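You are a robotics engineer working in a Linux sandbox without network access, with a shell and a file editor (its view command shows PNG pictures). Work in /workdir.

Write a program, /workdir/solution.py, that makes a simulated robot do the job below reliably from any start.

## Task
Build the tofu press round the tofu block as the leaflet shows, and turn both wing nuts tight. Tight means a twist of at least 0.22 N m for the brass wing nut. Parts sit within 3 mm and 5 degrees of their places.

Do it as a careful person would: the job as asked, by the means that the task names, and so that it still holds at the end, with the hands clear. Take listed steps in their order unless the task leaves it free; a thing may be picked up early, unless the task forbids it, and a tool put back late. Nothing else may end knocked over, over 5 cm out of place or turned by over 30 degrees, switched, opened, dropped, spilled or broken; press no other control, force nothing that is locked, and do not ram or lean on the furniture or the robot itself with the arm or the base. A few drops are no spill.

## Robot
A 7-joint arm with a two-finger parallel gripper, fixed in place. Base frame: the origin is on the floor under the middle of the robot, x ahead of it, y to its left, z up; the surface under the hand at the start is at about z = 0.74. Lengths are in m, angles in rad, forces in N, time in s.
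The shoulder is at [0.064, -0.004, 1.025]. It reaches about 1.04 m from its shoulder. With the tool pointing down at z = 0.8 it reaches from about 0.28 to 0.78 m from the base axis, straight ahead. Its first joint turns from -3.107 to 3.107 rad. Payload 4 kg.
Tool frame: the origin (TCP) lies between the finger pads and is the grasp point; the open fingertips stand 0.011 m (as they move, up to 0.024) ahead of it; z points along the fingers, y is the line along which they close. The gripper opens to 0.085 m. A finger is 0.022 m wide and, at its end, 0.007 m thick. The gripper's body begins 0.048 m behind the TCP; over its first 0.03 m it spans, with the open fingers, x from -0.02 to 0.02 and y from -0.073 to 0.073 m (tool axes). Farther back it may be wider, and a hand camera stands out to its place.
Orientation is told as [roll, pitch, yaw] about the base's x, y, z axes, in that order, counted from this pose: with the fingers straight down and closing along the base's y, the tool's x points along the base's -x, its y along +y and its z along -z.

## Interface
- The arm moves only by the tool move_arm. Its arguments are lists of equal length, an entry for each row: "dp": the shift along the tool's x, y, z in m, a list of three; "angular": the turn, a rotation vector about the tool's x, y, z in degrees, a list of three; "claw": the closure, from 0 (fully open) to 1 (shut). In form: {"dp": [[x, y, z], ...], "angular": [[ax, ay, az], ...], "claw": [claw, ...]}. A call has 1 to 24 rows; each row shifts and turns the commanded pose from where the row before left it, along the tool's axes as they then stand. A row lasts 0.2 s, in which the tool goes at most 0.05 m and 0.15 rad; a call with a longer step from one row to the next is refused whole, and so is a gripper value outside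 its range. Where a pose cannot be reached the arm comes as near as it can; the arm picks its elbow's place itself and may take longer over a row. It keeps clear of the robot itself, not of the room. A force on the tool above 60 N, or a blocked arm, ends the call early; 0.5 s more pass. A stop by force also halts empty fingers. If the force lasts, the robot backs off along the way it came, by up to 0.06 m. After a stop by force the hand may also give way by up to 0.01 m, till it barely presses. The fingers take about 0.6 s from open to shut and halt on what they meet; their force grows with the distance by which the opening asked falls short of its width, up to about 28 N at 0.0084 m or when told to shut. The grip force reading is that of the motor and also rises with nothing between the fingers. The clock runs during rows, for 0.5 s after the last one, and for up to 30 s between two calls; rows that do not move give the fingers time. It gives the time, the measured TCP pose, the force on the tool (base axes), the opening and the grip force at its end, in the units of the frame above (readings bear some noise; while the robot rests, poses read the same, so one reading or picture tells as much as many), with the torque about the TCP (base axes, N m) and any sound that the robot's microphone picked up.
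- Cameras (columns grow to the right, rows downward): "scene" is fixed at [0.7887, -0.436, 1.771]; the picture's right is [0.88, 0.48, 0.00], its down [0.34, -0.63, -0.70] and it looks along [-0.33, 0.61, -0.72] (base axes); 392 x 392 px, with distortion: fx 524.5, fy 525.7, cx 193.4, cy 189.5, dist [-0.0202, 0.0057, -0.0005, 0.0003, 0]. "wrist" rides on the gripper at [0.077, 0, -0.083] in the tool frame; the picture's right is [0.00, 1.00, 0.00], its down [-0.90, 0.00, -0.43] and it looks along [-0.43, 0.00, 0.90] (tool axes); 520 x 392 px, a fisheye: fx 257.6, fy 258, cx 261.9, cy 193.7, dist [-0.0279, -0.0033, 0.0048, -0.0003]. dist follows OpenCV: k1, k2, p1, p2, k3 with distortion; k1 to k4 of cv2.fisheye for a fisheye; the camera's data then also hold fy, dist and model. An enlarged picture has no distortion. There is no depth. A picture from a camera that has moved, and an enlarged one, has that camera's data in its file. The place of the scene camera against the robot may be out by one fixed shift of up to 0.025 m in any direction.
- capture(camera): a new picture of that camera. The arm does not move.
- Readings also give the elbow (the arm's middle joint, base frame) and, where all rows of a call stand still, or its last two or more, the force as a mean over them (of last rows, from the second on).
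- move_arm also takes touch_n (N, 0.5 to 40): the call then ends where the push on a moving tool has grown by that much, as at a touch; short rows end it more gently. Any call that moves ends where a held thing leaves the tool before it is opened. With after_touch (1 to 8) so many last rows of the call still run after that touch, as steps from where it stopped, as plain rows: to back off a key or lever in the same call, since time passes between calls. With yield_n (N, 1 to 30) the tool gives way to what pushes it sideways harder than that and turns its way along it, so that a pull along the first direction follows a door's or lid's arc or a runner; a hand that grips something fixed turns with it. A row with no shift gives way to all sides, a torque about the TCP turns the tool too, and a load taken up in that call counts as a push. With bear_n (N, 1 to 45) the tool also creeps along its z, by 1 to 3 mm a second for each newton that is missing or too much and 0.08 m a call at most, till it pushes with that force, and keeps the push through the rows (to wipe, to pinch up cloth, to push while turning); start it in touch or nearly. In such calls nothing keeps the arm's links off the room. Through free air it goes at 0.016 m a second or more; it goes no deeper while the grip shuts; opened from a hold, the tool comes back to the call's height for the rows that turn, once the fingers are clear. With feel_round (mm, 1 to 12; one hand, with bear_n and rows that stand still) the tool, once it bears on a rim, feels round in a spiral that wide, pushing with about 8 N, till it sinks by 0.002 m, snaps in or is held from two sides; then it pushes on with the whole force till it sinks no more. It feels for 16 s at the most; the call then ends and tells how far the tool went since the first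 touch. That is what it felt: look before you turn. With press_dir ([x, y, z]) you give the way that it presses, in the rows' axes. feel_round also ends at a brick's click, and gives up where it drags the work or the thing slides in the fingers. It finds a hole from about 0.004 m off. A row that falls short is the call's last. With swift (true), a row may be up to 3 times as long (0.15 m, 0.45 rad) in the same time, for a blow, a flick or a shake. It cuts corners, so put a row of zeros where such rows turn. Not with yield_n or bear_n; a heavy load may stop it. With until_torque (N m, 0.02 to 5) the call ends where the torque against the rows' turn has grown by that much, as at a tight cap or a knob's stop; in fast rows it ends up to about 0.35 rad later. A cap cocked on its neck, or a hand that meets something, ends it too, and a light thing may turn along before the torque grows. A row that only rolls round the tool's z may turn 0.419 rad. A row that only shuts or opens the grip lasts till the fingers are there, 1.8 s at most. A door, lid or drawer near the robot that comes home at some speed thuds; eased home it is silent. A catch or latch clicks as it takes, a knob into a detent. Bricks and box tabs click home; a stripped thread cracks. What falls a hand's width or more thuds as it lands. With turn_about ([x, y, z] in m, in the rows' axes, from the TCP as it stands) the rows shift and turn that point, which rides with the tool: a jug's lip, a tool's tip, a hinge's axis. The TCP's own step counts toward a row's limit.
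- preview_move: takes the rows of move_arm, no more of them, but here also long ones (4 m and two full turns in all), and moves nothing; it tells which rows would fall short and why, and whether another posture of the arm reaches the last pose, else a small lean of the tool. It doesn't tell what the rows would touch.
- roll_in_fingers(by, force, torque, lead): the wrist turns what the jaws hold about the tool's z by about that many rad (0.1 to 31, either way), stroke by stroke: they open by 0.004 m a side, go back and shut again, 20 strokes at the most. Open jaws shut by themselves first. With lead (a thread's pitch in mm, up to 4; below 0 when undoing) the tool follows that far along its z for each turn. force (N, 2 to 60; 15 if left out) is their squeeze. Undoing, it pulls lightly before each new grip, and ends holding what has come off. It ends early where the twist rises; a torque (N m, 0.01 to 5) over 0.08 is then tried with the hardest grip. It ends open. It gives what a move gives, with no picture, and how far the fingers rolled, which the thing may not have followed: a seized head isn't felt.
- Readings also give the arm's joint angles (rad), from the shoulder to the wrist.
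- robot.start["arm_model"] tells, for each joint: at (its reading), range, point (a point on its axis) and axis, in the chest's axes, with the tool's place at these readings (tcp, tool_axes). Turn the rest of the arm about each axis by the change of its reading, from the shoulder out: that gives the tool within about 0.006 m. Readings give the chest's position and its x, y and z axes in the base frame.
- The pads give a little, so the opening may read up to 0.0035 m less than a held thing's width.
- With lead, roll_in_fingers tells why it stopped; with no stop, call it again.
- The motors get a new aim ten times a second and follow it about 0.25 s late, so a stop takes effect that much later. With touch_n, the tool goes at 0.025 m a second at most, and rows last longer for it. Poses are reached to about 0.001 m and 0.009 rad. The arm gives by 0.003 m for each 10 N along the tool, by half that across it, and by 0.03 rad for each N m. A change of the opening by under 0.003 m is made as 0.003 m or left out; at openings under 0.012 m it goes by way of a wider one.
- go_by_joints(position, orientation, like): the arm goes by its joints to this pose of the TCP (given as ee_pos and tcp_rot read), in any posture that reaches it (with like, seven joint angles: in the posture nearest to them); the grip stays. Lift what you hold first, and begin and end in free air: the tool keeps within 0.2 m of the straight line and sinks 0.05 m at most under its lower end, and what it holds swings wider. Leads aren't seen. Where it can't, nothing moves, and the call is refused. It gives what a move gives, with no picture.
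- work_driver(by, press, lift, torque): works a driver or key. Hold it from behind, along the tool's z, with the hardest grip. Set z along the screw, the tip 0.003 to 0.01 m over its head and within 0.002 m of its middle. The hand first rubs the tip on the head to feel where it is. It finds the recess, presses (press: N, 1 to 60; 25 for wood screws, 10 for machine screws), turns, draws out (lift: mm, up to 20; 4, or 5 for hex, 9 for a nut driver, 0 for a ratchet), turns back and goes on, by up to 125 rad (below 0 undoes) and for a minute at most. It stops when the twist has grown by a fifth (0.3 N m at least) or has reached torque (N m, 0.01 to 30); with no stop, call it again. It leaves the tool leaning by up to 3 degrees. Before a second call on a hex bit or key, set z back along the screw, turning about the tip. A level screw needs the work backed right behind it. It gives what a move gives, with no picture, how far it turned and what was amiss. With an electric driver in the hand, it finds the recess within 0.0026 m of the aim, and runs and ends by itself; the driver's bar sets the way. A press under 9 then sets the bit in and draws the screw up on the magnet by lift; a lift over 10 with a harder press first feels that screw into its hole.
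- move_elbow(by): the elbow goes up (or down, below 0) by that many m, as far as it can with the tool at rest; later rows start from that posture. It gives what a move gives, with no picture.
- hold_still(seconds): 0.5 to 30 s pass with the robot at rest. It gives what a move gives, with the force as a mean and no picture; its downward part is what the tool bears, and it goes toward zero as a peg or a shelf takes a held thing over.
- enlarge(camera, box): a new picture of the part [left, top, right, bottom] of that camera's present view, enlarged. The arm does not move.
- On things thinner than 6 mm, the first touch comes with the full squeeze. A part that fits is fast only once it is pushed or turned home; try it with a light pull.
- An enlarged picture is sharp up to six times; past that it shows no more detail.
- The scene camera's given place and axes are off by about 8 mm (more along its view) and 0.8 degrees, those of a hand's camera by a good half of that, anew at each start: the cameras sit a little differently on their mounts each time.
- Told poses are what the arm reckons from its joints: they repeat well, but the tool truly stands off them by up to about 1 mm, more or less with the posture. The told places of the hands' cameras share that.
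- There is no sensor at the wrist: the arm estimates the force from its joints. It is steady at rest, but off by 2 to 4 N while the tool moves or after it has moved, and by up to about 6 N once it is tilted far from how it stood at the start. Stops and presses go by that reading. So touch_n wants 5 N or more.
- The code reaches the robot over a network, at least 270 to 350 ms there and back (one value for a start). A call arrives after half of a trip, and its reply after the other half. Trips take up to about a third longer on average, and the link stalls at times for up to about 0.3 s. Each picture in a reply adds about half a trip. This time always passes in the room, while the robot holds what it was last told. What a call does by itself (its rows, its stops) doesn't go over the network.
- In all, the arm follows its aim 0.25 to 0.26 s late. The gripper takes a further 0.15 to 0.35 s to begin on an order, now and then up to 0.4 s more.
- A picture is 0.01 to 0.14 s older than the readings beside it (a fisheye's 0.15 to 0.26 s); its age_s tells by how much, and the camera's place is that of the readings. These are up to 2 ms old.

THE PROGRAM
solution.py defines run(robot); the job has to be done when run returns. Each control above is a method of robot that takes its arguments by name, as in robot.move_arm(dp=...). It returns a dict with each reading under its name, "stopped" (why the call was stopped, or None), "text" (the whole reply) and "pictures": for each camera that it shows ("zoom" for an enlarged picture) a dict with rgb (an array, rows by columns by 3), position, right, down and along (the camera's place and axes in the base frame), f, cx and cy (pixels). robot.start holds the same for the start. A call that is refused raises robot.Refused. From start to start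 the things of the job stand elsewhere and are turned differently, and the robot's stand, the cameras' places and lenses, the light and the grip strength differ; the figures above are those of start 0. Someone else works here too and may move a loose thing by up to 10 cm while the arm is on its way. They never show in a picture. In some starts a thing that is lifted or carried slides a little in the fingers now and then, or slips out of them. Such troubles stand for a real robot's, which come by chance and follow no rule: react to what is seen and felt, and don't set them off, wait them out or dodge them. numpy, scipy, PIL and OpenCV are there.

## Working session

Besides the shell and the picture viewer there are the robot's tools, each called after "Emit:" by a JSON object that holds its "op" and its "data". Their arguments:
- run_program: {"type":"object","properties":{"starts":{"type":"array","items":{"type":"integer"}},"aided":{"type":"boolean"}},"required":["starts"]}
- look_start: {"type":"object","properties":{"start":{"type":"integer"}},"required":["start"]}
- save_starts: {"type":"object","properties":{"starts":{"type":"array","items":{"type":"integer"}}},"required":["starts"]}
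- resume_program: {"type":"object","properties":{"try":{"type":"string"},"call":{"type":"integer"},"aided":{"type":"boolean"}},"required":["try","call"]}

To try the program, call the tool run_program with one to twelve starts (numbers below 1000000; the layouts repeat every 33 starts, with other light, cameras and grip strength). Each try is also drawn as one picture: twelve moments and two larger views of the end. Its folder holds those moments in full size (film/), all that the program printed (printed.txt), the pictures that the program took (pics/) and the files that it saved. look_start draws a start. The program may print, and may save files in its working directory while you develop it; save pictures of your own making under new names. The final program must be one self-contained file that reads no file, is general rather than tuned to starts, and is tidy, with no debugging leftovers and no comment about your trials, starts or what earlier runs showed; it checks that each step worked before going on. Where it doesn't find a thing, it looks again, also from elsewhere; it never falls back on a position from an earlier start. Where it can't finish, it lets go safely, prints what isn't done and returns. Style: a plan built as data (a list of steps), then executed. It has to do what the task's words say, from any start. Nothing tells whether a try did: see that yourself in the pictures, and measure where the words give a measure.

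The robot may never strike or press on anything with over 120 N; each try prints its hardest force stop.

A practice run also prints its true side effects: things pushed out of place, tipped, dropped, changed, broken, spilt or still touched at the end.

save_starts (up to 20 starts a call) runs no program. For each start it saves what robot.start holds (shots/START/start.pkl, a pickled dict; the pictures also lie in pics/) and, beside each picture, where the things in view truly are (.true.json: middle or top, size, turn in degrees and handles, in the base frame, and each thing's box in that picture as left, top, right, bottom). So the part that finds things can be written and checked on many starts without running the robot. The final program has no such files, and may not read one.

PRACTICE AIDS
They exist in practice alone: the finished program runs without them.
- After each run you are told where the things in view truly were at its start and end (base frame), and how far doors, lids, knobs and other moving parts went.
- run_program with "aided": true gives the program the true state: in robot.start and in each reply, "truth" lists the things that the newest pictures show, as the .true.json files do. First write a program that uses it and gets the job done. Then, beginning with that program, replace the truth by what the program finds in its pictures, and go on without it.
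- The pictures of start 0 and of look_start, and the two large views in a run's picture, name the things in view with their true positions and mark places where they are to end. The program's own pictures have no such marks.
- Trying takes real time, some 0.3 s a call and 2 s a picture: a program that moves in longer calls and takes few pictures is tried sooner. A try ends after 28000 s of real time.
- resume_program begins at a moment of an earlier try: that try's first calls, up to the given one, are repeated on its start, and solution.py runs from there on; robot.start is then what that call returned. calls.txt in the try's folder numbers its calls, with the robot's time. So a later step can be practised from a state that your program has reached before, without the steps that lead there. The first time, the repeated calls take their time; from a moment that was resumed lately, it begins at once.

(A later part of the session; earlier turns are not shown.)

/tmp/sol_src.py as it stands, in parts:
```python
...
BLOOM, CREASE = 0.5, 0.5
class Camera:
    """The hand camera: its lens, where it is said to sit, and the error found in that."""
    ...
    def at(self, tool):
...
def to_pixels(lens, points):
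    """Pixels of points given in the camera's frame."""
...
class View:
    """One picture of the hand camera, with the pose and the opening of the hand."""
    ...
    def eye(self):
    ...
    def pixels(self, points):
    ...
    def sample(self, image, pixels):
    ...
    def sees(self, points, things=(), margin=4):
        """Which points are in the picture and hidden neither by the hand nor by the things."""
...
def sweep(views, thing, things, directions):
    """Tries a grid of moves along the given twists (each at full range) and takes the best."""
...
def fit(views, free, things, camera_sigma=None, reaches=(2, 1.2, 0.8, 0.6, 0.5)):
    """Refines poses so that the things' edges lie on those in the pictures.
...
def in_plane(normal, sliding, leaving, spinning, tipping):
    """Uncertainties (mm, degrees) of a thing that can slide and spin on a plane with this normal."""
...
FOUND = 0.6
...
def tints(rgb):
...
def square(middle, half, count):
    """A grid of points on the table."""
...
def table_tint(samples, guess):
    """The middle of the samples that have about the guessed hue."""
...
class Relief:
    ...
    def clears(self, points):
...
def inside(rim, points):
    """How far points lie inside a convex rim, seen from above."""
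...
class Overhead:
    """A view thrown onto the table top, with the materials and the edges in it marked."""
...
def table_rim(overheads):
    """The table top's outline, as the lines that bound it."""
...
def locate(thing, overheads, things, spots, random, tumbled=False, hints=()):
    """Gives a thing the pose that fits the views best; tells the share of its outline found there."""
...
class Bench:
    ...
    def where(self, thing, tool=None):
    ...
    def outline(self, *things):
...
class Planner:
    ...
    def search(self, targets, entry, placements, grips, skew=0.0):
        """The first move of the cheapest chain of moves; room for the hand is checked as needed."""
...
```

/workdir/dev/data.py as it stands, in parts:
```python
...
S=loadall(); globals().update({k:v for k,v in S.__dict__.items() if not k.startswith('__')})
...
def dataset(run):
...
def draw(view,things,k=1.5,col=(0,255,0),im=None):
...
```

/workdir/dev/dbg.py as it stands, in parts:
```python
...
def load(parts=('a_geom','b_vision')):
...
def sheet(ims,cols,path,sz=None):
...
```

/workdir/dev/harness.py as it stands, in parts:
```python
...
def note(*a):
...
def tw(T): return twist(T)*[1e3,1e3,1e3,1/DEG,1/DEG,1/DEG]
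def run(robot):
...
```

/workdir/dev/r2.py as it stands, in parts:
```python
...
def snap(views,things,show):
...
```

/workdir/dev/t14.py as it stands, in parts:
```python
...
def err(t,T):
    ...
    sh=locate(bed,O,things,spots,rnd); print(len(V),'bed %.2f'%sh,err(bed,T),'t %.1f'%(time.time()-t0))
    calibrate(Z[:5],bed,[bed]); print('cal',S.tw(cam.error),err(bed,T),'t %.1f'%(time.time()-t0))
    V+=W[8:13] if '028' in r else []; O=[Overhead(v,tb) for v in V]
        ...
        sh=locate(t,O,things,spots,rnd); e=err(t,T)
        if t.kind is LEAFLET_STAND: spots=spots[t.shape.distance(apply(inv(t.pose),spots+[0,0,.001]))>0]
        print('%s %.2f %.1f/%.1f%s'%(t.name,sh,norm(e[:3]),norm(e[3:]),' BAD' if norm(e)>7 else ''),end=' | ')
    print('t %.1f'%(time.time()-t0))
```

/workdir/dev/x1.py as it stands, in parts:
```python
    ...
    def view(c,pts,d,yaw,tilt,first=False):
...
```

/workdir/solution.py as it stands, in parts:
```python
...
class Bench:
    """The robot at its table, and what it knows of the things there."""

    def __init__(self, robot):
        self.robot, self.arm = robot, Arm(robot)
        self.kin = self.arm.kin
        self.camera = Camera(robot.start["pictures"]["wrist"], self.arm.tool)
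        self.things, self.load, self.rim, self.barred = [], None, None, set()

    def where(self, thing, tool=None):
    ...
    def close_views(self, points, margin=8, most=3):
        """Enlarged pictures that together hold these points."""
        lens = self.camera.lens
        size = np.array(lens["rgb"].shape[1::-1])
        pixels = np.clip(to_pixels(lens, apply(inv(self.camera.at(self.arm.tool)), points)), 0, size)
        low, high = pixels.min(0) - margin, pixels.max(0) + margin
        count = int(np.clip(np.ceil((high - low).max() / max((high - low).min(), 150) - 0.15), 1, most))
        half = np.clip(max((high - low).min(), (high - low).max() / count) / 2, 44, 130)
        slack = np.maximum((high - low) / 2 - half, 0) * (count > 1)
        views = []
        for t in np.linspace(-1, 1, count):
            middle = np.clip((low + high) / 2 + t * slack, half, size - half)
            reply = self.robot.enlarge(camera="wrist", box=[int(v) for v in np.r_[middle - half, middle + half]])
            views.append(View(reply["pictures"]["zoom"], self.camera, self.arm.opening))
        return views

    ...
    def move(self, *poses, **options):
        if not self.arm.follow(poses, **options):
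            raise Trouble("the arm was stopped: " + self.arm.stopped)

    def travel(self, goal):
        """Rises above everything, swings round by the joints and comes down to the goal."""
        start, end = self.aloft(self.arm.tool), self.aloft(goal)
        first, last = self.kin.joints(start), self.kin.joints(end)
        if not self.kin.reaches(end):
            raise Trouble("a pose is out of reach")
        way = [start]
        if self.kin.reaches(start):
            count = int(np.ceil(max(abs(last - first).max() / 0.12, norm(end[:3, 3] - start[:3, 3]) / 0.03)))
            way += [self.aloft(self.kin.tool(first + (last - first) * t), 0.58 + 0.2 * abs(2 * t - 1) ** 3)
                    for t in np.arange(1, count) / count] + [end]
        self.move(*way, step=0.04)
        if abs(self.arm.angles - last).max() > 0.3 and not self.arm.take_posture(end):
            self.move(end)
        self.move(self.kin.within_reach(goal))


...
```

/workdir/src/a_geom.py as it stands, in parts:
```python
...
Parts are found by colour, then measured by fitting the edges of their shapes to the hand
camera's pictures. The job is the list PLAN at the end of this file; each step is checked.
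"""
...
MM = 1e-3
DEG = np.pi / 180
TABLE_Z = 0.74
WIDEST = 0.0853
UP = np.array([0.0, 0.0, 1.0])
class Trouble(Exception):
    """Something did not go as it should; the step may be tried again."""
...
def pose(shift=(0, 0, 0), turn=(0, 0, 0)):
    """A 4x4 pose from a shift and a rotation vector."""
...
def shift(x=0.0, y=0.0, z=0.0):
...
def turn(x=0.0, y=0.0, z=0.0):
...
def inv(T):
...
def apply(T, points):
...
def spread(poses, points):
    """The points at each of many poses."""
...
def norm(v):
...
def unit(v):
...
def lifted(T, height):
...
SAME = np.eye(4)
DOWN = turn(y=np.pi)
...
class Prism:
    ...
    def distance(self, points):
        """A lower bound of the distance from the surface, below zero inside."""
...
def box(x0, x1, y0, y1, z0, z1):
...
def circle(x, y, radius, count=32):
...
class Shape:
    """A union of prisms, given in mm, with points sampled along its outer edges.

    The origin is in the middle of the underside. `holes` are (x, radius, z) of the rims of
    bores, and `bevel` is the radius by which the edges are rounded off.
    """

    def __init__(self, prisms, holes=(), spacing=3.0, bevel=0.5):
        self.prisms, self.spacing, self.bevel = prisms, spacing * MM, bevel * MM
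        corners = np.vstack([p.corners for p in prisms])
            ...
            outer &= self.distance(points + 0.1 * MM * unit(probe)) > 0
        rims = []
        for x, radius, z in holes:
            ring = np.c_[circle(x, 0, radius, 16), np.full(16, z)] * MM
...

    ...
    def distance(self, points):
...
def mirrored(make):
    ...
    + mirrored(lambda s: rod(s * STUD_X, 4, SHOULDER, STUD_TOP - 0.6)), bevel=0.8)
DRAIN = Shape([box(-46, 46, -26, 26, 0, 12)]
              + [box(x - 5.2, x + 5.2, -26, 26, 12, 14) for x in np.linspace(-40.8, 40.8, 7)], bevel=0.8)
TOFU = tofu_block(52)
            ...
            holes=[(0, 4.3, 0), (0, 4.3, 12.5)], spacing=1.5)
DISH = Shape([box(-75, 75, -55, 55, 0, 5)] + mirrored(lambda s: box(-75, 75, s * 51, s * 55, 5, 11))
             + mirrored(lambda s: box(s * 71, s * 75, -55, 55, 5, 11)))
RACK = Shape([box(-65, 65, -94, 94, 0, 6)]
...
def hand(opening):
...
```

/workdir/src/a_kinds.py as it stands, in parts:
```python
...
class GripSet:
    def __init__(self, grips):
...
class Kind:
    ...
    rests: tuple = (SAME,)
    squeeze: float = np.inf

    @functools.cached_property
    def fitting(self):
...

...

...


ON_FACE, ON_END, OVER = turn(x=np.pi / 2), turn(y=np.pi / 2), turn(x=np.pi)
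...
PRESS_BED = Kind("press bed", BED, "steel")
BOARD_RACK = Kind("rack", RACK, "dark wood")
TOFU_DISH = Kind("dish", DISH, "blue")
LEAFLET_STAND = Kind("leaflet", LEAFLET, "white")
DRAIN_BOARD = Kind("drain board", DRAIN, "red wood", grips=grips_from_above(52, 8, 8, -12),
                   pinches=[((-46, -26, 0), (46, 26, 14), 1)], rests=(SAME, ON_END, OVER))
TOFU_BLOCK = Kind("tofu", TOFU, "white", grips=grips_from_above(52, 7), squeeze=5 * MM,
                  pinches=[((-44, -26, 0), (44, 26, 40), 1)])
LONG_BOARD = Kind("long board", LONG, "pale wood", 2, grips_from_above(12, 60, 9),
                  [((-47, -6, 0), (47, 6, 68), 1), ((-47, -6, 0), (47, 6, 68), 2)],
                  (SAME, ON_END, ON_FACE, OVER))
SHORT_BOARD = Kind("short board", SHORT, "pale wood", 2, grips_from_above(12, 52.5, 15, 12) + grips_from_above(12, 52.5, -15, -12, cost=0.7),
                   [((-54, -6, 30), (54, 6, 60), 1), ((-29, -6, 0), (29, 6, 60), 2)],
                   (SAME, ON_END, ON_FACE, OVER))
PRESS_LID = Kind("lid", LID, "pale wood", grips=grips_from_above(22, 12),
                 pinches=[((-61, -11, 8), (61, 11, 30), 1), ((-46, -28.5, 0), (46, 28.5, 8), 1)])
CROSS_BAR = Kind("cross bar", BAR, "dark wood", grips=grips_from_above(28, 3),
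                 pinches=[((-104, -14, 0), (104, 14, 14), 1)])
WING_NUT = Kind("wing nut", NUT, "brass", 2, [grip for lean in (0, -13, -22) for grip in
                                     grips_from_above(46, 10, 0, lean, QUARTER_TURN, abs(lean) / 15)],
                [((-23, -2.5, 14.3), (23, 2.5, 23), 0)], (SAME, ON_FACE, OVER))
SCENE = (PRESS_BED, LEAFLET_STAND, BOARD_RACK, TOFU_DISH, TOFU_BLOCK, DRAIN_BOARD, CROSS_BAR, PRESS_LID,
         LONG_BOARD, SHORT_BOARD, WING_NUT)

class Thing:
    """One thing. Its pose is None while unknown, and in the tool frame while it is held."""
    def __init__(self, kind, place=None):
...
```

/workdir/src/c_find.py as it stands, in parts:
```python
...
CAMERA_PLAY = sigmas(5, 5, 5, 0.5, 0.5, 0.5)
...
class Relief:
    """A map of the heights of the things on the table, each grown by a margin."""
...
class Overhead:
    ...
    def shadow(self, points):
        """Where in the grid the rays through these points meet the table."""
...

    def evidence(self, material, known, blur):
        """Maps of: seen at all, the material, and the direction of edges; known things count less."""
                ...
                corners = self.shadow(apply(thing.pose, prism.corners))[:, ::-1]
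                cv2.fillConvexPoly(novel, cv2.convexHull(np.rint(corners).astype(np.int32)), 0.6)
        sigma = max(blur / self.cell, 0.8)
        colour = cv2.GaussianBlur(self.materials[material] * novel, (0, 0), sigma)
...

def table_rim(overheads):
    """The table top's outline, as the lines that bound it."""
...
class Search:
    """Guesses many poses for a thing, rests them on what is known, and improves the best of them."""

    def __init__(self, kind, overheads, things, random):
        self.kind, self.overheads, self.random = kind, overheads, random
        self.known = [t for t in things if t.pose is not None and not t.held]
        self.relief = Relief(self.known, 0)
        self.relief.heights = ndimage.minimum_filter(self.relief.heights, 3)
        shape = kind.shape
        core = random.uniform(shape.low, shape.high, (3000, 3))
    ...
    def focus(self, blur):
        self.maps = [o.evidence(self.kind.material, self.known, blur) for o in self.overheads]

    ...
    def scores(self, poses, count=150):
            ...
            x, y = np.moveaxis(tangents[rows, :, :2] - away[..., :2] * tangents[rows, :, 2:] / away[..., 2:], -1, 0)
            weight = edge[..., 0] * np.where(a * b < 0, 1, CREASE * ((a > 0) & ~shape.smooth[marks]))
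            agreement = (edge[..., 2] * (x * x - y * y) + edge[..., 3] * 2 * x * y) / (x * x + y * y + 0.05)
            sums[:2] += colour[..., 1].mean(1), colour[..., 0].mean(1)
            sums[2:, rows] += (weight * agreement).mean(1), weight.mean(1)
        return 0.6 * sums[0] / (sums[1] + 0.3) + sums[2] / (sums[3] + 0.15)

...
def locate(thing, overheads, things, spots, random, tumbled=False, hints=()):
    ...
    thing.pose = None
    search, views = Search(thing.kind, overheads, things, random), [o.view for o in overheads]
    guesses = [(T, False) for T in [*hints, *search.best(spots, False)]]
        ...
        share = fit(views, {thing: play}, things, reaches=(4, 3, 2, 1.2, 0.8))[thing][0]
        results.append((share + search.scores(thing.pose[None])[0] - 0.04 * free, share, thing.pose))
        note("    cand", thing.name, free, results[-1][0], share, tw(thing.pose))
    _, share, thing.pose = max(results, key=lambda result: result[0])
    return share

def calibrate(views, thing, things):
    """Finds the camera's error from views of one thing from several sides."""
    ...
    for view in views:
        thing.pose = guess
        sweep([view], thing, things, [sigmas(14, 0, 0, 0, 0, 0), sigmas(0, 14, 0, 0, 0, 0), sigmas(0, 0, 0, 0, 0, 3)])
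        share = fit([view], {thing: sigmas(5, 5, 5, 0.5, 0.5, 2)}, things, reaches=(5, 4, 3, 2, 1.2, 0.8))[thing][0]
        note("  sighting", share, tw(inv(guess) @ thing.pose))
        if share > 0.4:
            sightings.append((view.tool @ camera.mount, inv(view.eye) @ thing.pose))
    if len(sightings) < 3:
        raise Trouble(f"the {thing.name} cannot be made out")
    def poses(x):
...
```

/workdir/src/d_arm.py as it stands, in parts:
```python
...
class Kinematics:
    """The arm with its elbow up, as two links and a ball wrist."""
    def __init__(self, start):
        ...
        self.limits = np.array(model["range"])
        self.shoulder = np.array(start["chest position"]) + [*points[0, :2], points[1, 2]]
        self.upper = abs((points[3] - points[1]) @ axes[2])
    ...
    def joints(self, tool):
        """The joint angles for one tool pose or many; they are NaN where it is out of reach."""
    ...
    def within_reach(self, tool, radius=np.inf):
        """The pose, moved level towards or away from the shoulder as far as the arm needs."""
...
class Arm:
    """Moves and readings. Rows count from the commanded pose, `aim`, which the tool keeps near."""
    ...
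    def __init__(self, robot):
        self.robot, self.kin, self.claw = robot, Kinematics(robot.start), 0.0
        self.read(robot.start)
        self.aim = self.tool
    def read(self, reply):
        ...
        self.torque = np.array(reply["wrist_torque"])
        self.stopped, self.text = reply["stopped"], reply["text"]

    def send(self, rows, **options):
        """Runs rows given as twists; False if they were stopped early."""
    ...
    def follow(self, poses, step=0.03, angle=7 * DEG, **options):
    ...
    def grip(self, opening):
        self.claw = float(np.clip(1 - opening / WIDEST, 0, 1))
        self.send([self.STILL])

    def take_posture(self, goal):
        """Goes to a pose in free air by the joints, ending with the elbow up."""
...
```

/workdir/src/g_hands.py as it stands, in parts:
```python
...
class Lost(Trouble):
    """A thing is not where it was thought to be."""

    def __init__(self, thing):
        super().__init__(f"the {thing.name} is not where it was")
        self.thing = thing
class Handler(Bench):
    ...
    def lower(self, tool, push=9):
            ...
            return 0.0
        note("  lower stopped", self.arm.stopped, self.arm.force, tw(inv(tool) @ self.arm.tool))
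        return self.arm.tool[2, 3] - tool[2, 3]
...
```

```bash
cd /workdir && python3 - <<'E'
s=open('src/c_find.py').read()
s=s.replace('''                cv2.fillConvexPoly(novel, cv2.convexHull(np.rint(corners).astype(np.int32)), 0.6)''','''                cv2.fillConvexPoly(novel, cv2.convexHull(np.rint(corners).astype(np.int32)),
                                   0.1 if thing.kind is LEAFLET_STAND else 0.6)''')
s=s.replace('''        return 0.6 * sums[0] / (sums[1] + 0.3) + sums[2] / (sums[3] + 0.15)''','''        usual = poses[:, 2, :3] @ self.kind.rests[0][2, :3] > 0.98
        return 0.6 * sums[0] / (sums[1] + 0.3) + sums[2] / (sums[3] + 0.15) + self.habit * usual''')
s=s.replace('''    def __init__(self, kind, overheads, things, random):
        self.kind, self.overheads, self.random = kind, overheads, random''','''    def __init__(self, kind, overheads, things, random, habit):
        self.kind, self.overheads, self.random, self.habit = kind, overheads, random, habit''')
s=s.replace("Search(thing.kind, overheads, things, random), [","Search(thing.kind, overheads, things, random, 0.02 if tumbled else 0.1), [")
s=s.replace('''        results.append((share + search.scores(thing.pose[None])[0] - 0.04 * free, share, thing.pose))
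        note("    cand", thing.name, free, results[-1][0], share, tw(thing.pose))
    _, share, thing.pose = max(results, key=lambda result: result[0])
    return share''','''        results.append((share + search.scores(thing.pose[None])[0] - 0.04 * free, thing.pose))
        note("    cand", thing.name, free, results[-1][0], share, tw(thing.pose))
    merit, thing.pose = max(results, key=lambda result: result[0])
    return merit''')
s=s.replace('''        thing.pose = guess
        sweep(''','''        thing.pose = guess
        if view.sees(apply(guess, thing.shape.points)).mean() < 0.8:
            continue
        sweep(''')
s=s.replace('''    if len(sightings) < 3:''','''    if len(sightings) < 4:''')
open('src/c_find.py','w').write(s)
s=open('src/a_kinds.py').read()
s=s.replace('[((-23, -2.5, 14.3), (23, 2.5, 23), 0)], (SAME, ON_FACE, OVER))','[((-23, -2.5, 14.3), (23, 2.5, 23), 0)], (ON_FACE, SAME, OVER))')
open('src/a_kinds.py','w').write(s)
s=open('dev/t14.py').read()
s=s.replace("calibrate(Z[:5],bed,[bed])","calibrate(Z[:5]+V,bed,[bed])")
s=s.replace("        if t.kind is LEAFLET_STAND: spots=spots[t.shape.distance(apply(inv(t.pose),spots+[0,0,.001]))>0]\n","        if t.kind is LEAFLET_STAND: spots=spots[norm(spots[:,:2])<.9]\n")
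s+='''    for re in ((4,3,2,1.5),(2,1.2,.8,.6)):
        q=fit(Z[:5]+V,{t:in_plane(t.pose[2,:3],3,.2,3,.1) for t in things if t.kind.grips or t is bed},things,CAMERA_PLAY,re)
    print('joint',S.tw(cam.error),err(bed,T),' '.join('%.2f:%.1f'%(q[t][0],norm(err(t,T)[:3])) for t in q),'t %.1f'%(time.time()-t0))
'''
open('dev/t14.py','w').write(s)
E
export OMP_NUM_THREADS=1; (python3 dev/t14.py runs/028_start38 runs/028_start49 runs/025_start0 > /tmp/a.txt 2>&1 &  python3 dev/t14.py runs/028_start44 runs/028_start45 runs/025_start21 > /tmp/b.txt 2>&1; wait); cat /tmp/a.txt /tmp/b.txt; grep cam runs/025*/note.txt
```

```text
runs/028_start38
6 bed 1.21 [-8.41  2.09 -0.04  0.14  0.37  0.1 ] t 4.7
cal [ 2.32 -2.38  1.93 -0.56  0.36  0.26] [-0.17 -0.1  -0.22 -0.04  0.04 -0.32] t 6.9
leaflet 1.55 1.2/0.6 | rack 1.12 959.6/8.7 BAD | dish 1.25 2.0/0.5 | tofu 1.50 1.5/0.6 | drain board 1.47 1.3/179.9 BAD | cross bar 1.86 1.5/0.5 | lid 1.71 1.8/0.5 | long board 1.38 6.1/0.6 | long board 1.19 99.7/0.7 BAD | short board 1.10 5.4/0.9 | short board 1.10 57.2/3.1 BAD | wing nut 1.62 1.3/0.8 | wing nut 1.50 0.5/0.1 | t 51.4
joint [ 1.87 -2.06  2.03 -0.52  0.45  0.3 ] [-0.08 -0.03 -0.26 -0.11  0.07 -0.33] 0.78:0.3 0.91:1.6 0.80:1.2 0.89:1.6 0.81:1.9 0.64:5.7 0.54:99.9 0.51:5.1 0.49:57.3 0.83:1.0 0.80:0.6 t 59.4
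runs/028_start49
7 bed 1.32 [ 7.08  3.6  -0.55  0.36 -0.54  0.11] t 5.2
cal [ 2.5  -0.3   7.69 -0.12  0.37  0.22] [ 0.14  0.08  0.05 -0.01  0.03  0.2 ] t 7.4
leaflet 1.64 2.4/0.4 | rack 1.09 1.1/0.4 | dish 1.29 3.3/0.7 | tofu 1.53 0.9/0.4 | drain board 1.51 2.8/0.2 | cross bar 1.88 1.9/0.3 | lid 1.75 0.5/0.5 | long board 1.70 1.3/0.2 | long board 1.48 0.9/0.3 | short board 1.58 1.1/0.1 | short board 1.49 0.7/0.2 | wing nut 1.63 1.1/1.4 | wing nut 1.36 0.7/2.3 | t 54.5
joint [ 3.36 -0.21  7.43 -0.13  0.26  0.21] [ 0.18 -0.03  0.06 -0.01  0.08  0.18] 0.78:0.2 0.94:0.9 0.71:2.8 0.93:2.1 0.82:0.3 0.94:1.6 0.84:1.0 0.92:1.1 0.87:1.0 0.81:1.2 0.77:0.9 t 63.1
runs/025_start0
7 bed 1.15 [ 0.89  8.07 -0.02 -0.12  0.07 -0.06] t 5.2
cal [-1.7  -7.55 -1.97  0.11  0.1   0.16] [ 0.16 -0.2  -0.03  0.04  0.02 -0.17] t 7.4
leaflet 1.45 4.8/0.5 | rack 1.01 1.3/0.4 | dish 1.31 1.4/0.4 | tofu 1.60 0.7/0.7 | drain board 1.57 0.7/180.0 BAD | cross bar 1.89 1.0/0.2 | lid 1.73 1.2/0.2 | long board 1.58 2.1/0.2 | long board 1.55 1.8/0.4 | short board 1.59 2.4/0.6 | short board 1.47 1.5/0.3 | wing nut 1.59 1.5/0.0 | wing nut 1.50 2.5/0.6 | t 36.0
joint [-2.34 -7.79 -1.34  0.06  0.2  -0.02] [ 0.2  -0.25 -0.02  0.1   0.13  0.07] 0.75:0.3 0.94:1.5 0.80:0.6 0.91:0.7 0.78:1.2 0.90:0.8 0.86:1.1 0.96:1.5 0.88:1.0 0.79:0.6 0.76:1.1 t 41.7
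runs/028_start44
6 bed 1.25 [ 0.4   1.72  0.74  0.37  0.09 -0.06] t 4.8
cal [ 0.64  0.32  1.4   0.03 -0.28  0.12] [-0.18  1.27 -0.07  0.06  0.02 -0.14] t 6.9
leaflet 1.71 4.8/0.4 | rack 0.97 20.7/0.3 BAD | dish 1.33 1.1/0.5 | tofu 1.49 1.6/0.4 | drain board 1.46 0.6/180.0 BAD | cross bar 1.72 1.5/0.3 | lid 1.76 3.0/0.2 | long board 1.70 1.6/0.3 | long board 1.43 1.5/0.3 | short board 1.39 1.3/0.4 | short board 1.30 1.9/0.4 | wing nut 1.51 1.6/0.7 | wing nut 1.51 1.8/0.1 | t 53.3
joint [ 0.77  0.43  1.36  0.03 -0.25  0.07] [-0.09  1.14 -0.33  0.07  0.01 -0.05] 0.72:1.2 0.84:1.6 0.85:1.1 0.82:1.6 0.83:2.6 0.85:1.3 0.85:1.3 0.82:1.1 0.80:1.2 0.73:1.5 0.73:1.0 t 62.0
runs/028_start45
7 bed 1.32 [-3.11 -2.75  0.73 -0.2  -0.01  1.19] t 4.9
cal [ 0.55 -1.05 -4.29  0.27  0.13 -0.02] [-1.18 -0.2   0.1   0.01  0.09  0.34] t 7.0
leaflet 1.65 4.9/0.8 | rack 1.04 2.1/0.3 | dish 1.35 5.4/0.5 | tofu 1.52 1.4/0.4 | drain board 1.51 1.7/179.9 BAD | cross bar 1.83 2.4/0.3 | lid 1.79 2.5/0.3 | long board 1.51 1.6/0.3 | long board 1.44 1.9/0.3 | short board 1.39 1.9/0.4 | short board 1.41 2.1/0.4 | wing nut 1.48 1.4/0.1 | wing nut 1.41 1.8/0.3 | t 55.1
joint [ 0.41 -0.56 -4.04  0.3   0.17 -0.03] [-1.   -0.25 -0.01  0.11  0.31  0.29] 0.74:1.0 0.89:1.3 0.82:1.8 0.89:2.1 0.87:2.2 0.78:1.3 0.85:1.8 0.87:1.7 0.83:2.1 0.78:1.3 0.75:1.7 t 63.4
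runs/025_start21
7 bed 1.32 [ 3.85  1.77  1.08  0.04 -0.1   0.31] t 4.9
cal [-1.99  2.71 -3.11  0.18 -0.1   0.2 ] [-0.55 -0.35 -0.09  0.02 -0.01 -0.18] t 6.9
leaflet 1.64 3.9/1.1 | rack 0.99 1.4/0.8 | dish 1.40 2.2/0.5 | tofu 1.61 1.7/0.5 | drain board 1.61 1.7/0.2 | cross bar 1.69 1.7/0.4 | lid 1.77 1.1/0.6 | long board 1.57 2.3/0.5 | long board 1.53 2.2/0.6 | short board 1.54 2.7/0.3 | short board 1.52 3.0/0.6 | wing nut 1.59 1.6/4.9 | wing nut 1.54 0.7/0.2 | t 34.0
joint [-2.2   2.28 -3.24  0.09 -0.06  0.16] [-0.58 -0.37  0.16  0.04 -0.09 -0.14] 0.80:0.7 0.98:1.4 0.82:0.8 0.89:1.3 0.88:0.9 0.83:2.1 0.89:2.1 0.98:2.9 0.98:3.3 0.86:0.4 0.78:0.6 t 39.6
runs/025_start0/note.txt:cam [-0.38, -7.48, -2.25, 2.33, -2.27, 5.29] [297.69, 410.15, 739.89, -0.01, -0.14, 102.68]
runs/025_start21/note.txt:cam [-1.23, 3.39, -3.61, 5.45, -4.29, 6.62] [339.61, 491.88, 739.7, -0.03, -0.05, -42.39]
```

```bash
cd /workdir && cat > dev/t15.py <<'E'
import sys; sys.path.insert(0,'dev')
from data import *
ims=[]
for r in ('runs/028_start38','runs/028_start44'):
    cam,W,Z,T=dataset(r)
    for k in (BOARD_RACK,TOFU_DISH):
        t=[t for t in T if t.kind is k][0]
        def q(v): return v.sees(apply(t.pose,t.shape.corners)).mean()-norm(v.eye[:3,3]-t.middle)
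        for v in sorted(W,key=q)[-2:]:
            p=v.pixels(t.middle).astype(int)*4; im=np.pad(draw(v,[t],4),((220,220),(220,220),(0,0)))
            ims.append(im[p[1]:p[1]+440,p[0]:p[0]+440])
sheet(ims,4,'out/s.png')
E
python3 dev/t15.py
```

```text
(no output)
```

View /workdir/out/s.png

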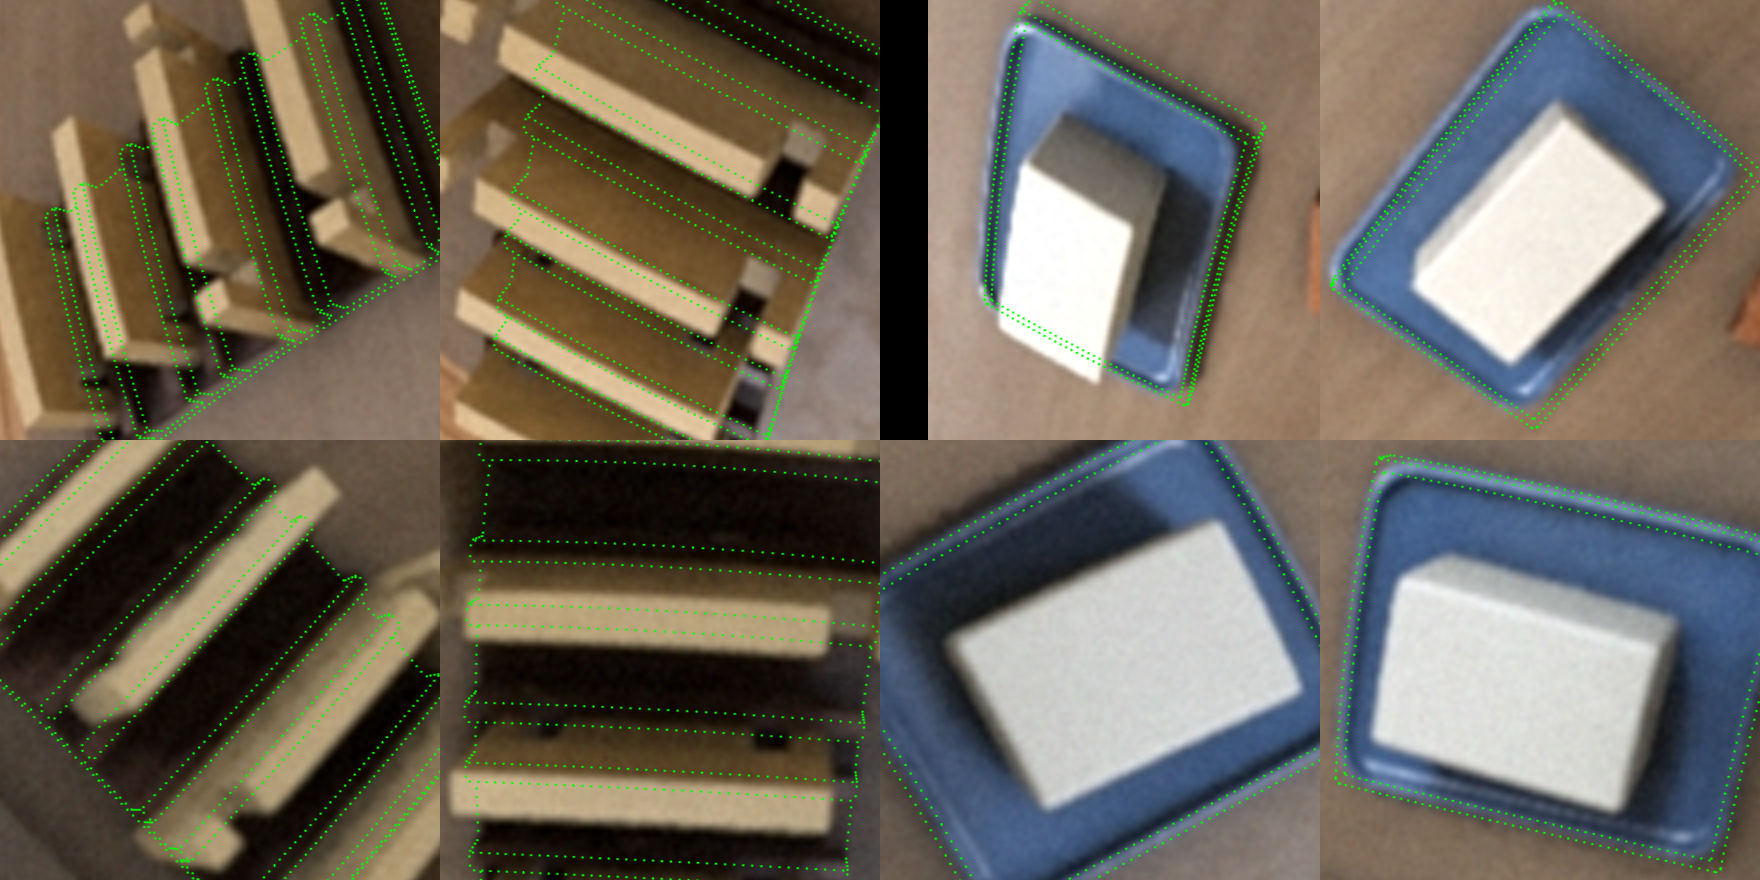

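```bash
cd /workdir && python3 - <<'E'
s=open('src/a_geom.py').read()
s=s.replace('DISH = Shape([box(-75, 75, -55, 55, 0, 5)] + mirrored(lambda s: box(-75, 75, s * 51, s * 55, 5, 11))\n             + mirrored(lambda s: box(s * 71, s * 75, -55, 55, 5, 11)))',
 'DISH = Shape([box(-69, 69, -49, 49, 0, 5)] + mirrored(lambda s: box(-68, 68, s * 49, s * 55, 5, 11))\n             + mirrored(lambda s: box(s * 69, s * 75, -48, 48, 5, 11)), bevel=2.0)')
open('src/a_geom.py','w').write(s)
s=open('src/a_kinds.py').read()
s=s.replace('''    squeeze: float = np.inf
''','''    squeeze: float = np.inf
    stand: "Kind" = None
''')
s=s.replace('''pinches=[((-44, -26, 0), (44, 26, 40), 1)])''','''pinches=[((-44, -26, 0), (44, 26, 40), 1)], stand=TOFU_DISH)''')
s=s.replace('''(SAME, ON_END, ON_FACE, OVER))''','''(SAME, ON_END, ON_FACE, OVER), stand=BOARD_RACK)''')
s=s.replace('''SCENE = (PRESS_BED, LEAFLET_STAND, BOARD_RACK, TOFU_DISH, TOFU_BLOCK, DRAIN_BOARD, CROSS_BAR, PRESS_LID,
         LONG_BOARD, SHORT_BOARD, WING_NUT)''','''SCENE = (PRESS_BED, LEAFLET_STAND, TOFU_BLOCK, DRAIN_BOARD, CROSS_BAR, PRESS_LID, LONG_BOARD, SHORT_BOARD,
         WING_NUT, BOARD_RACK, TOFU_DISH)''')
open('src/a_kinds.py','w').write(s)
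s=open('src/c_find.py').read()
i=s.index('    def evidence('); j=s.index('def table_rim')
s=s[:i]+'''    def evidence(self, kind, known, blur):
        """Maps of what is seen, of the kind's material and of the way that edges run.

        Known things count less; a thing that is not a part lies under them, so they hide it.
        """
        novel = np.ones(self.seen.shape, np.float32)
        for thing in known:
            for prism in thing.shape.prisms:
                corners = self.shadow(apply(thing.pose, prism.corners))[:, ::-1]
                cv2.fillConvexPoly(novel, cv2.convexHull(np.rint(corners).astype(np.int32)),
                                   0.6 if kind.grips and thing.kind is not LEAFLET_STAND else 0)
        sigma, seen = max(blur / self.cell, 0.8), self.seen & (novel > 0)
        colour = cv2.GaussianBlur(self.materials[kind.material] * novel, (0, 0), sigma)
        edges = cv2.GaussianBlur(self.edges, (0, 0), sigma) * 1.6 * sigma
        edges *= (novel / np.maximum(norm(edges), 1))[..., None]
        return np.dstack([seen, colour * seen, edges])


'''+s[j:]
s=s.replace("o.evidence(self.kind.material, self.known, blur)","o.evidence(self.kind, self.known, blur)")
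s=s.replace('''        self.relief = Relief(self.known, 0)
        self.relief.heights = ndimage.minimum_filter(self.relief.heights, 3)
''','''        self.relief = Relief(self.known if kind.grips else [], 0)
        self.relief.heights = ndimage.minimum_filter(self.relief.heights, 3)
        if any(t.kind is kind.stand and t.pose is None for t in things):
            self.relief.heights = np.maximum(self.relief.heights, TABLE_Z + kind.stand.shape.prisms[0].corners[-1, 2])
''')
s=s.replace('''            weight = edge[..., 0] * np.where(a * b < 0, 1, CREASE * ((a > 0) & ~shape.smooth[marks]))
''','''            outline, crease = edge[..., 0] * (a * b < 0), edge[..., 0] * ((a > 0) & (b > 0) & ~shape.smooth[marks])
''')
s=s.replace("(weight * agreement).mean(1), weight.mean(1)","((outline + CREASE * crease) * agreement).mean(1), outline.mean(1)")
open('src/c_find.py','w').write(s)
s=open('dev/t14.py').read()
s=s[:s.index('    for re in ((4,3')]
open('dev/t14.py','w').write(s)
E
cat > dev/two.sh <<'E'
#!/bin/bash
# two.sh script args... : runs halves of the args in parallel
s=$1; shift; n=$#; a=("${@:1:$((n/2))}"); b=("${@:$((n/2+1))}")
export OMP_NUM_THREADS=1; python3 $s "${a[@]}" > /tmp/a.txt 2>&1 & python3 $s "${b[@]}" > /tmp/b.txt 2>&1; wait; cat /tmp/a.txt /tmp/b.txt
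E
chmod +x dev/two.sh; dev/two.sh dev/t14.py runs/028_* runs/025_* | grep -v -e ^cal -e ' bed '
```

```text
runs/028_start38
leaflet 1.57 1.3/0.6 | tofu 2.00 1.3/0.5 | drain board 1.54 1.1/0.3 | cross bar 1.91 1.5/0.5 | lid 1.81 1.8/0.5 | long board 1.67 1.7/0.7 | long board 1.54 2.0/0.4 | short board 1.55 1.3/0.2 | short board 1.54 2.0/0.2 | wing nut 1.71 1.3/0.8 | wing nut 1.53 0.5/0.5 | rack 1.49 1.9/0.3 | dish 1.53 3.4/1.2 | t 54.1
runs/028_start44
leaflet 1.70 3.3/0.3 | tofu 2.02 1.6/0.2 | drain board 1.45 0.5/180.0 BAD | cross bar 1.80 1.5/0.3 | lid 1.79 3.0/0.2 | long board 1.78 2.0/0.5 | long board 1.67 1.1/0.1 | short board 1.66 0.7/0.6 | short board 1.59 1.4/0.5 | wing nut 1.58 1.5/2.0 | wing nut 1.57 1.7/0.3 | rack 1.53 1.8/0.3 | dish 1.45 2.6/2.8 | t 53.9
runs/028_start45
leaflet 1.65 4.9/0.8 | tofu 1.91 1.6/0.4 | drain board 1.56 1.7/0.7 | cross bar 1.91 2.5/0.3 | lid 1.84 2.5/0.3 | long board 1.69 1.7/0.5 | long board 1.68 1.3/0.3 | short board 1.58 2.0/0.6 | short board 1.55 1.8/0.5 | wing nut 1.49 1.2/0.9 | wing nut 1.48 1.9/0.7 | rack 1.48 2.0/0.5 | dish 1.56 2.0/0.6 | t 51.4
runs/028_start49
leaflet 1.65 2.4/0.4 | tofu 1.96 1.0/0.4 | drain board 1.57 2.8/0.2 | cross bar 1.96 1.9/0.3 | lid 1.81 0.5/0.5 | long board 1.80 1.2/0.5 | long board 1.75 0.9/0.7 | short board 1.79 1.1/0.2 | short board 1.69 0.6/0.5 | wing nut 1.66 1.0/1.6 | wing nut 1.42 0.7/2.5 | rack 1.71 1.3/0.4 | dish 1.56 4.4/0.9 | t 60.8
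runs/025_start0
leaflet 1.47 4.8/0.5 | tofu 1.98 0.5/0.8 | drain board 1.55 0.9/0.3 | cross bar 1.95 1.0/0.2 | lid 1.82 1.2/0.2 | long board 1.78 2.2/0.6 | long board 1.75 2.6/0.4 | short board 1.80 2.3/0.6 | short board 1.57 1.4/0.2 | wing nut 1.60 0.9/3.8 | wing nut 1.54 2.6/1.2 | rack 1.42 1.3/0.4 | dish 1.49 1.6/0.7 | t 38.0
runs/025_start21
leaflet 1.64 3.8/1.1 | tofu 1.98 1.9/0.5 | drain board 1.66 1.8/0.2 | cross bar 1.77 1.7/0.4 | lid 1.82 1.1/0.6 | long board 1.76 2.0/0.9 | long board 1.71 1.4/0.8 | short board 1.72 0.5/0.1 | short board 1.54 0.9/0.3 | wing nut 1.64 1.1/2.4 | wing nut 1.56 1.0/1.7 | rack 1.47 1.4/0.9 | dish 1.52 2.8/0.7 | t 33.7
```

```bash
cd /workdir && python3 - <<'E'
s=open('src/a_geom.py').read()
s=s.replace('''    The origin is in the middle of the underside. `holes` are (x, radius, z) of the rims of
    bores, and `bevel` is the radius by which the edges are rounded off.
    """

    def __init__(self, prisms, holes=(), spacing=3.0, bevel=0.5):''','''    The origin is in the middle of the underside. `holes` are (x, radius, z) of the rims of bores,
    `lines` are the x of lines across the top, and `bevel` is the radius of the rounded edges.
    """

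    def __init__(self, prisms, holes=(), lines=(), spacing=3.0, bevel=0.5):''')
s=s.replace('''        rims = []
''','''        rims = [(np.r_[x * MM, self.low[1], self.high[2]], np.r_[x * MM, self.high[1:]], UP, UP, False) for x in lines]
''')
s=s.replace('''DRAIN = Shape([box(-46, 46, -26, 26, 0, 12)]
              + [box(x - 5.2, x + 5.2, -26, 26, 12, 14) for x in np.linspace(-40.8, 40.8, 7)], bevel=0.8)''','''DRAIN = Shape([box(-46, 46, -26, 26, 0, 14)], bevel=0.8,
              lines=[x + side for x in np.linspace(-34, 34, 6) for side in (-1.6, 1.6)])''')
open('src/a_geom.py','w').write(s)
E
cat > src/e_bench.py <<'E'


# ---------------------------------------------------------------- looking and moving among the things

CLEAR_Z = TABLE_Z + 0.155


class Lost(Trouble):
    """A thing is not where it was thought to be."""

    def __init__(self, thing):
        super().__init__(f"the {thing.name} is not where it was")
        self.thing = thing


class Bench:
    """The robot at its table, and what it knows of the things there."""

    def __init__(self, robot):
        self.robot, self.arm = robot, Arm(robot)
        self.kin = self.arm.kin
        self.camera = Camera(robot.start["pictures"]["wrist"], self.arm.tool)
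        self.things = [Thing(kind) for kind in SCENE for _ in range(kind.count)]
        self.bed, self.load, self.width = self.things[0], None, 0.0

    def where(self, thing):
        return self.arm.tool @ thing.pose if thing.held else thing.pose

    def outline(self, thing):
        return apply(self.where(thing), thing.shape.points)

    def wide_view(self):
        return View(self.robot.capture(camera="wrist")["pictures"]["wrist"], self.camera, self.arm.opening)

    def close_views(self, points, margin=8, most=3):
        """Enlarged pictures that together hold these points."""
        lens = self.camera.lens
        size = np.array(lens["rgb"].shape[1::-1])
        pixels = np.clip(to_pixels(lens, apply(inv(self.camera.at(self.arm.tool)), points)), 0, size)
        low, high = pixels.min(0) - margin, pixels.max(0) + margin
        count = int(np.clip(np.ceil((high - low).max() / max((high - low).min(), 150) - 0.15), 1, most))
        half = np.clip(max((high - low).min(), (high - low).max() / count) / 2, 44, 130)
        slack = np.maximum((high - low) / 2 - half, 0) * (count > 1)
        views = []
        for t in np.linspace(-1, 1, count):
            middle = np.clip((low + high) / 2 + t * slack, half, size - half)
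            reply = self.robot.enlarge(camera="wrist", box=[int(v) for v in np.r_[middle - half, middle + half]])
            views.append(View(reply["pictures"]["zoom"], self.camera, self.arm.opening))
        return views

    def viewpoints(self, spot, distances):
        """Poses from which the camera sees a spot from sides that differ as much as can be."""
        tools = np.array([turn(z=yaw) @ turn(x=aside) @ turn(y=ahead) @ DOWN for yaw, aside, ahead in itertools.product(
            np.arange(12) * 30 * DEG, np.array([0, 18, -18]) * DEG, np.array([14, -4]) * DEG)])
        eyes = tools @ self.camera.mount
        sights = unit(eyes[:, :3, :3] @ [0, -0.1, 1])
        traits, relief, chosen = np.c_[sights, 0.3 * eyes[:, :3, 0]], Relief(self.things, 0.02), {}
        for distance in distances:
            tools[:, :3, 3] = spot - distance * sights - eyes[:, :3, 3]
            poses = np.array([self.aloft(tool, 0.66) for tool in tools])
            usable = (abs(self.kin.joints(poses)[:, 6]) < 2.7) & relief.clears(spread(poses, hand(WIDEST).corners))
            novelty = cdist(traits, traits[list(chosen)]).min(1) if chosen else -sights[:, 2]
            best = np.argmax(np.where(usable, novelty - 10 * norm((poses - tools)[:, :2, 3]), -np.inf))
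            chosen[best] = poses[best]
        return sorted(chosen.values(), key=lambda tool: self.kin.joints(tool)[6])

    def lowest(self, tool):
        points = [hand(self.arm.opening).corners]
        if self.load:
            points.append(apply(self.load.pose, self.load.shape.corners))
        return apply(tool, np.vstack(points))[:, 2].min()

    def aloft(self, tool, radius=np.inf):
        return self.kin.within_reach(lifted(tool, max(0, CLEAR_Z - self.lowest(tool))), radius)

    def fingers_empty(self):
        return self.arm.dropped or self.arm.opening < self.width - min(self.load.kind.squeeze, 0.0) - 8 * MM

    def check_load(self):
        if self.load and self.fingers_empty():
            raise Trouble(f"the {self.load.name} slipped out of the fingers")

    def move(self, *poses, **options):
        finished = self.arm.follow(poses, **options)
        self.check_load()
        if not finished:
            raise Trouble("the arm was stopped: " + self.arm.stopped)

    def lower(self, *poses, push=9):
        """Goes gently through the poses; tells how far above the last something stopped the hand."""
        finished = self.arm.follow(poses, step=4 * MM, touch_n=push)
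        self.check_load()
        if not finished: note("  lower stopped", self.arm.stopped, self.arm.force, tw(inv(poses[-1]) @ self.arm.tool))
        return 0.0 if finished else self.arm.tool[2, 3] - poses[-1][2, 3]

    def rise(self, height, way=UP):
        first = shift(*way * min(height, 0.03)) @ self.arm.aim
        self.move(self.kin.within_reach(first), self.kin.within_reach(lifted(first, max(height - 0.03, 0))), step=0.012)

    def travel(self, goal):
        """Rises above everything, swings round by the joints and comes down to the goal."""
        start, end = self.aloft(self.arm.tool), self.aloft(goal)
        first, last = self.kin.joints(start), self.kin.joints(end)
        if not self.kin.reaches(end):
            raise Trouble("a pose is out of reach")
        way = [start]
        if self.kin.reaches(start):
            count = int(np.ceil(max(abs(last - first).max() / 0.12, norm(end[:3, 3] - start[:3, 3]) / 0.03)))
            way += [self.aloft(self.kin.tool(first + (last - first) * t), 0.58 + 0.2 * abs(2 * t - 1) ** 3)
                    for t in np.arange(1, count) / count] + [end]
        self.move(*way, step=0.04)
        if abs(self.arm.angles - last).max() > 0.3:
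            if not self.arm.take_posture(end):
                self.move(end)
            self.check_load()
        self.move(self.kin.within_reach(goal))


SURE = 1.2


class Lookout(Bench):
    """Finds the things, and finds them again when they have moved."""

    def __init__(self, robot):
        super().__init__(robot)
        scene = robot.start["pictures"]["scene"]
        eye, along = np.array(scene["position"]), np.array(scene["along"])
        x, y = (eye + along * (TABLE_Z - eye[2]) / along[2] - self.kin.shoulder)[:2]
        self.ahead = shift(*self.kin.shoulder[:2]) @ turn(z=np.arctan2(y, x))
        self.random, self.surveys = np.random.default_rng(0), 0
        self.tint = self.spots = None

    def missing(self):
        return [t for t in self.things if t.pose is None]

    def views_round(self, spot, distances, radius):
        """Wide views and close views of a spot, from several sides."""
        wide, close = [], []
        for tool in self.viewpoints(spot, distances):
            self.travel(tool)
            wide.append(self.wide_view())
            close += self.close_views(spot + np.c_[circle(0, 0, radius, 8), np.zeros(8)], 0, 1)
        return wide, close

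    def views_of_table(self):
        """Wide views from an arc over the table; every other time the camera faces the other way."""
        side, views = (-1) ** self.surveys, []
        self.surveys += 1
        self.arm.grip(WIDEST)
        tools = [self.ahead @ turn(z=swing) @ shift(0.47, 0, TABLE_Z + 0.42) @ turn(z=side * np.pi / 2)
                 @ turn(y=20 * DEG) @ DOWN for swing in np.linspace(-60, 60, 6) * DEG]
        for tool in min(tools, tools[::-1], key=lambda way: norm((way[0] - self.arm.tool)[:3, 3])):
            self.travel(tool)
            views.append(self.wide_view())
        return views

    def find(self, things, views, spots, tumbled=False, hints=None):
        overheads = [Overhead(view, self.tint) for view in views]
        for thing in things:
            near = spots[norm(spots[:, :2]) < (1.1 if thing.kind is LEAFLET_STAND else 0.9)]
            merit = locate(thing, overheads, self.things, near, self.random, tumbled and bool(thing.kind.grips),
                           (hints or {}).get(thing, ()))
            note("  found", thing.name, merit, tw(thing.pose))
            if merit < SURE:
                thing.pose = None

    def survey(self):
        """Makes out the table, measures the camera's error on the bed, and finds all things."""
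        views = self.views_of_table()
        view, middle = views[len(views) // 2], square(apply(self.ahead, [0.48, 0, 0]), 0.2, 40).reshape(-1, 3)
        samples = tints(view.sample(view.rgb, view.pixels(middle[view.sees(middle)])))
        self.tint = table_tint(samples, np.median(samples, axis=0))
        spots = square((0, 0), 1.1, 551).reshape(-1, 3)
        self.spots = spots[inside(table_rim([Overhead(view, self.tint) for view in views]), spots) > 0]
        for thing in self.things:
            thing.pose = None
        locate(self.bed, [Overhead(view, self.tint) for view in views], self.things, self.spots, self.random)
        self.find([t for t in self.things if t.kind is LEAFLET_STAND], views, self.spots)
        wide, close = self.views_round(self.bed.pose[:3, 3] + 0.03 * UP, (0.27, 0.42, 0.3, 0.34, 0.3), 0.125)
        calibrate(close + views, self.bed, [self.bed])
        self.find(self.missing(), views + wide, self.spots)
        parts = [t for t in self.things if t.pose is not None and (t.kind.grips or t is self.bed)]
        fit(close + views + wide, {t: in_plane(t.pose[2, :3], 3, 0.2, 3, 0.1) for t in parts}, self.things, CAMERA_PLAY)
        note("  survey", snap(views, self.things, self.things), tw(self.camera.error))

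    def review(self, spot):
        """Looks at a place from several sides and brings the poses of the things there up to date."""
        wide, close = self.views_round(spot, (0.33, 0.3, 0.33, 0.3), 0.1)
        views, near = wide + close, self.spots[norm(self.spots[:, :2] - spot[:2]) < 0.26]
        self.find(self.missing(), views, near, True)
        hints = {}
        for thing in self.things:
            if thing.pose is not None and norm(thing.middle[:2] - spot[:2]) < 0.22 and not self.confirm(thing, views):
                hints[thing] = [thing.pose]
        if hints:
            for thing in hints:
                thing.pose = None
            self.find(self.missing(), views, near, True, hints)
        note("  review", snap(wide[:1] + close, self.things, self.things))

    def confirm(self, thing, views):
        """Whether a thing still is about where it was, as far as it can be seen."""
        before = thing.pose
        share, length = fit(views, {thing: in_plane(thing.pose[2, :3], 2, 0.5, 2, 0.5)}, self.things,
                            reaches=(3, 2, 1.2, 0.8))[thing]
        hidden = length < len(views) * 0.3 * norm(thing.shape.size)
        note("  confirm", thing.name, share, length, hidden, tw(inv(before) @ thing.pose))
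        if hidden or thing.seat is not None or not thing.kind.grips:
            thing.pose = before
        return hidden or share > (FOUND if thing.kind.grips else 0.4)

    def find_missing(self):
        """Looks over the whole table for what is missing, and then closely at whatever seems to be it."""
        missing = self.missing()
        if missing:
            views = self.views_of_table()
            overheads = [Overhead(view, self.tint) for view in views]
            for thing in missing:
                if thing.pose is None:
                    locate(thing, overheads, self.things, self.spots[norm(self.spots[:, :2]) < 0.9], self.random,
                           bool(thing.kind.grips))
                    spot, thing.pose = thing.middle, None
                    self.review(spot)
E
python3 - <<'E'
s=open('/workdir/src/d_arm.py').read()
s=s.replace('''        self.robot, self.kin, self.claw = robot, Kinematics(robot.start), 0.0
''','''        self.robot, self.kin, self.claw, self.dropped = robot, Kinematics(robot.start), 0.0, False
''')
s=s.replace('''        self.stopped, self.text = reply["stopped"], reply["text"]
''','''        self.stopped = reply["stopped"]
        self.dropped |= "left the tool" in (self.stopped or "")
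''')
s=s.replace('''        self.claw = float(np.clip(1 - opening / WIDEST, 0, 1))
        self.send([self.STILL])
''','''        self.claw = float(np.clip(1 - opening / WIDEST, 0, 1))
        self.send([self.STILL])
        self.dropped = False
''')
open('/workdir/src/d_arm.py','w').write(s)
E
grep -n "mean force" -r runs/02*/log.pkl | head -2; python3 - <<'E'
import pickle
log=pickle.load(open('/workdir/runs/025_start0/log.pkl','rb'))
print(log[208][2]['text']); print([k for k in log[208][2]]); print([k for k in log[-3][2]])
E
```

```text
clock: 333.1
ee_pos: [0.4949, 0.4478, 0.9007]
tcp_rot: [0.004, 0.0, -2.1]
wrist_force: [-0.4, 1.2, -0.7]
wrist_torque: [0.0, -0.02, 0.09]
opening: 0.0
gripper_force: 21.8
joint angles: [0.853, 0.869, 0.129, 0.981, -0.099, 1.295, 0.298]
elbow: [0.276, 0.239, 1.2958]
joints allow a turn about the tool's z of: [3.665, -3.142]
chest position: [0.0001, 0.0002, 1.0248]
chest axes: [[1.0, 0.0, 0.0], [0.0, 1.0, 0.0], [0.0, 0.0, 1.0]]
stopped in row 8: the held thing left the tool; the commanded pose is now the measured one
['stopped', 'text', 'clock', 'ee_pos', 'tcp_rot', 'wrist_force', 'wrist_torque', 'opening', 'gripper_force', 'joint angles', 'elbow', "joints allow a turn about the tool's z of", 'chest position', 'chest axes', 'stopped in row 8', 'truth', 'pictures']
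['stopped', 'text', 'clock', 'ee_pos', 'tcp_rot', 'wrist_force', 'mean force', 'wrist_torque', 'opening', 'gripper_force', 'joint angles', 'elbow', "joints allow a turn about the tool's z of", 'chest position', 'chest axes', 'truth', 'pictures']grep: runs/020_start2/log.pkl: binary file matches
grep: runs/021_start2/log.pkl: binary file matches
grep: runs/022_start2/log.pkl: binary file matches
grep: runs/023_start2/log.pkl: binary file matches
grep: runs/024_start2/log.pkl: binary file matches
grep: runs/025_start0/log.pkl: binary file matches
grep: runs/025_start21/log.pkl: binary file matches
grep: runs/026_start0/log.pkl: binary file matches
grep: runs/027_start0/log.pkl: binary file matches
grep: runs/028_start38/log.pkl: binary file matches
grep: runs/028_start44/log.pkl: binary file matches
grep: runs/028_start45/log.pkl: binary file matches
grep: runs/028_start49/log.pkl: binary file matches
```

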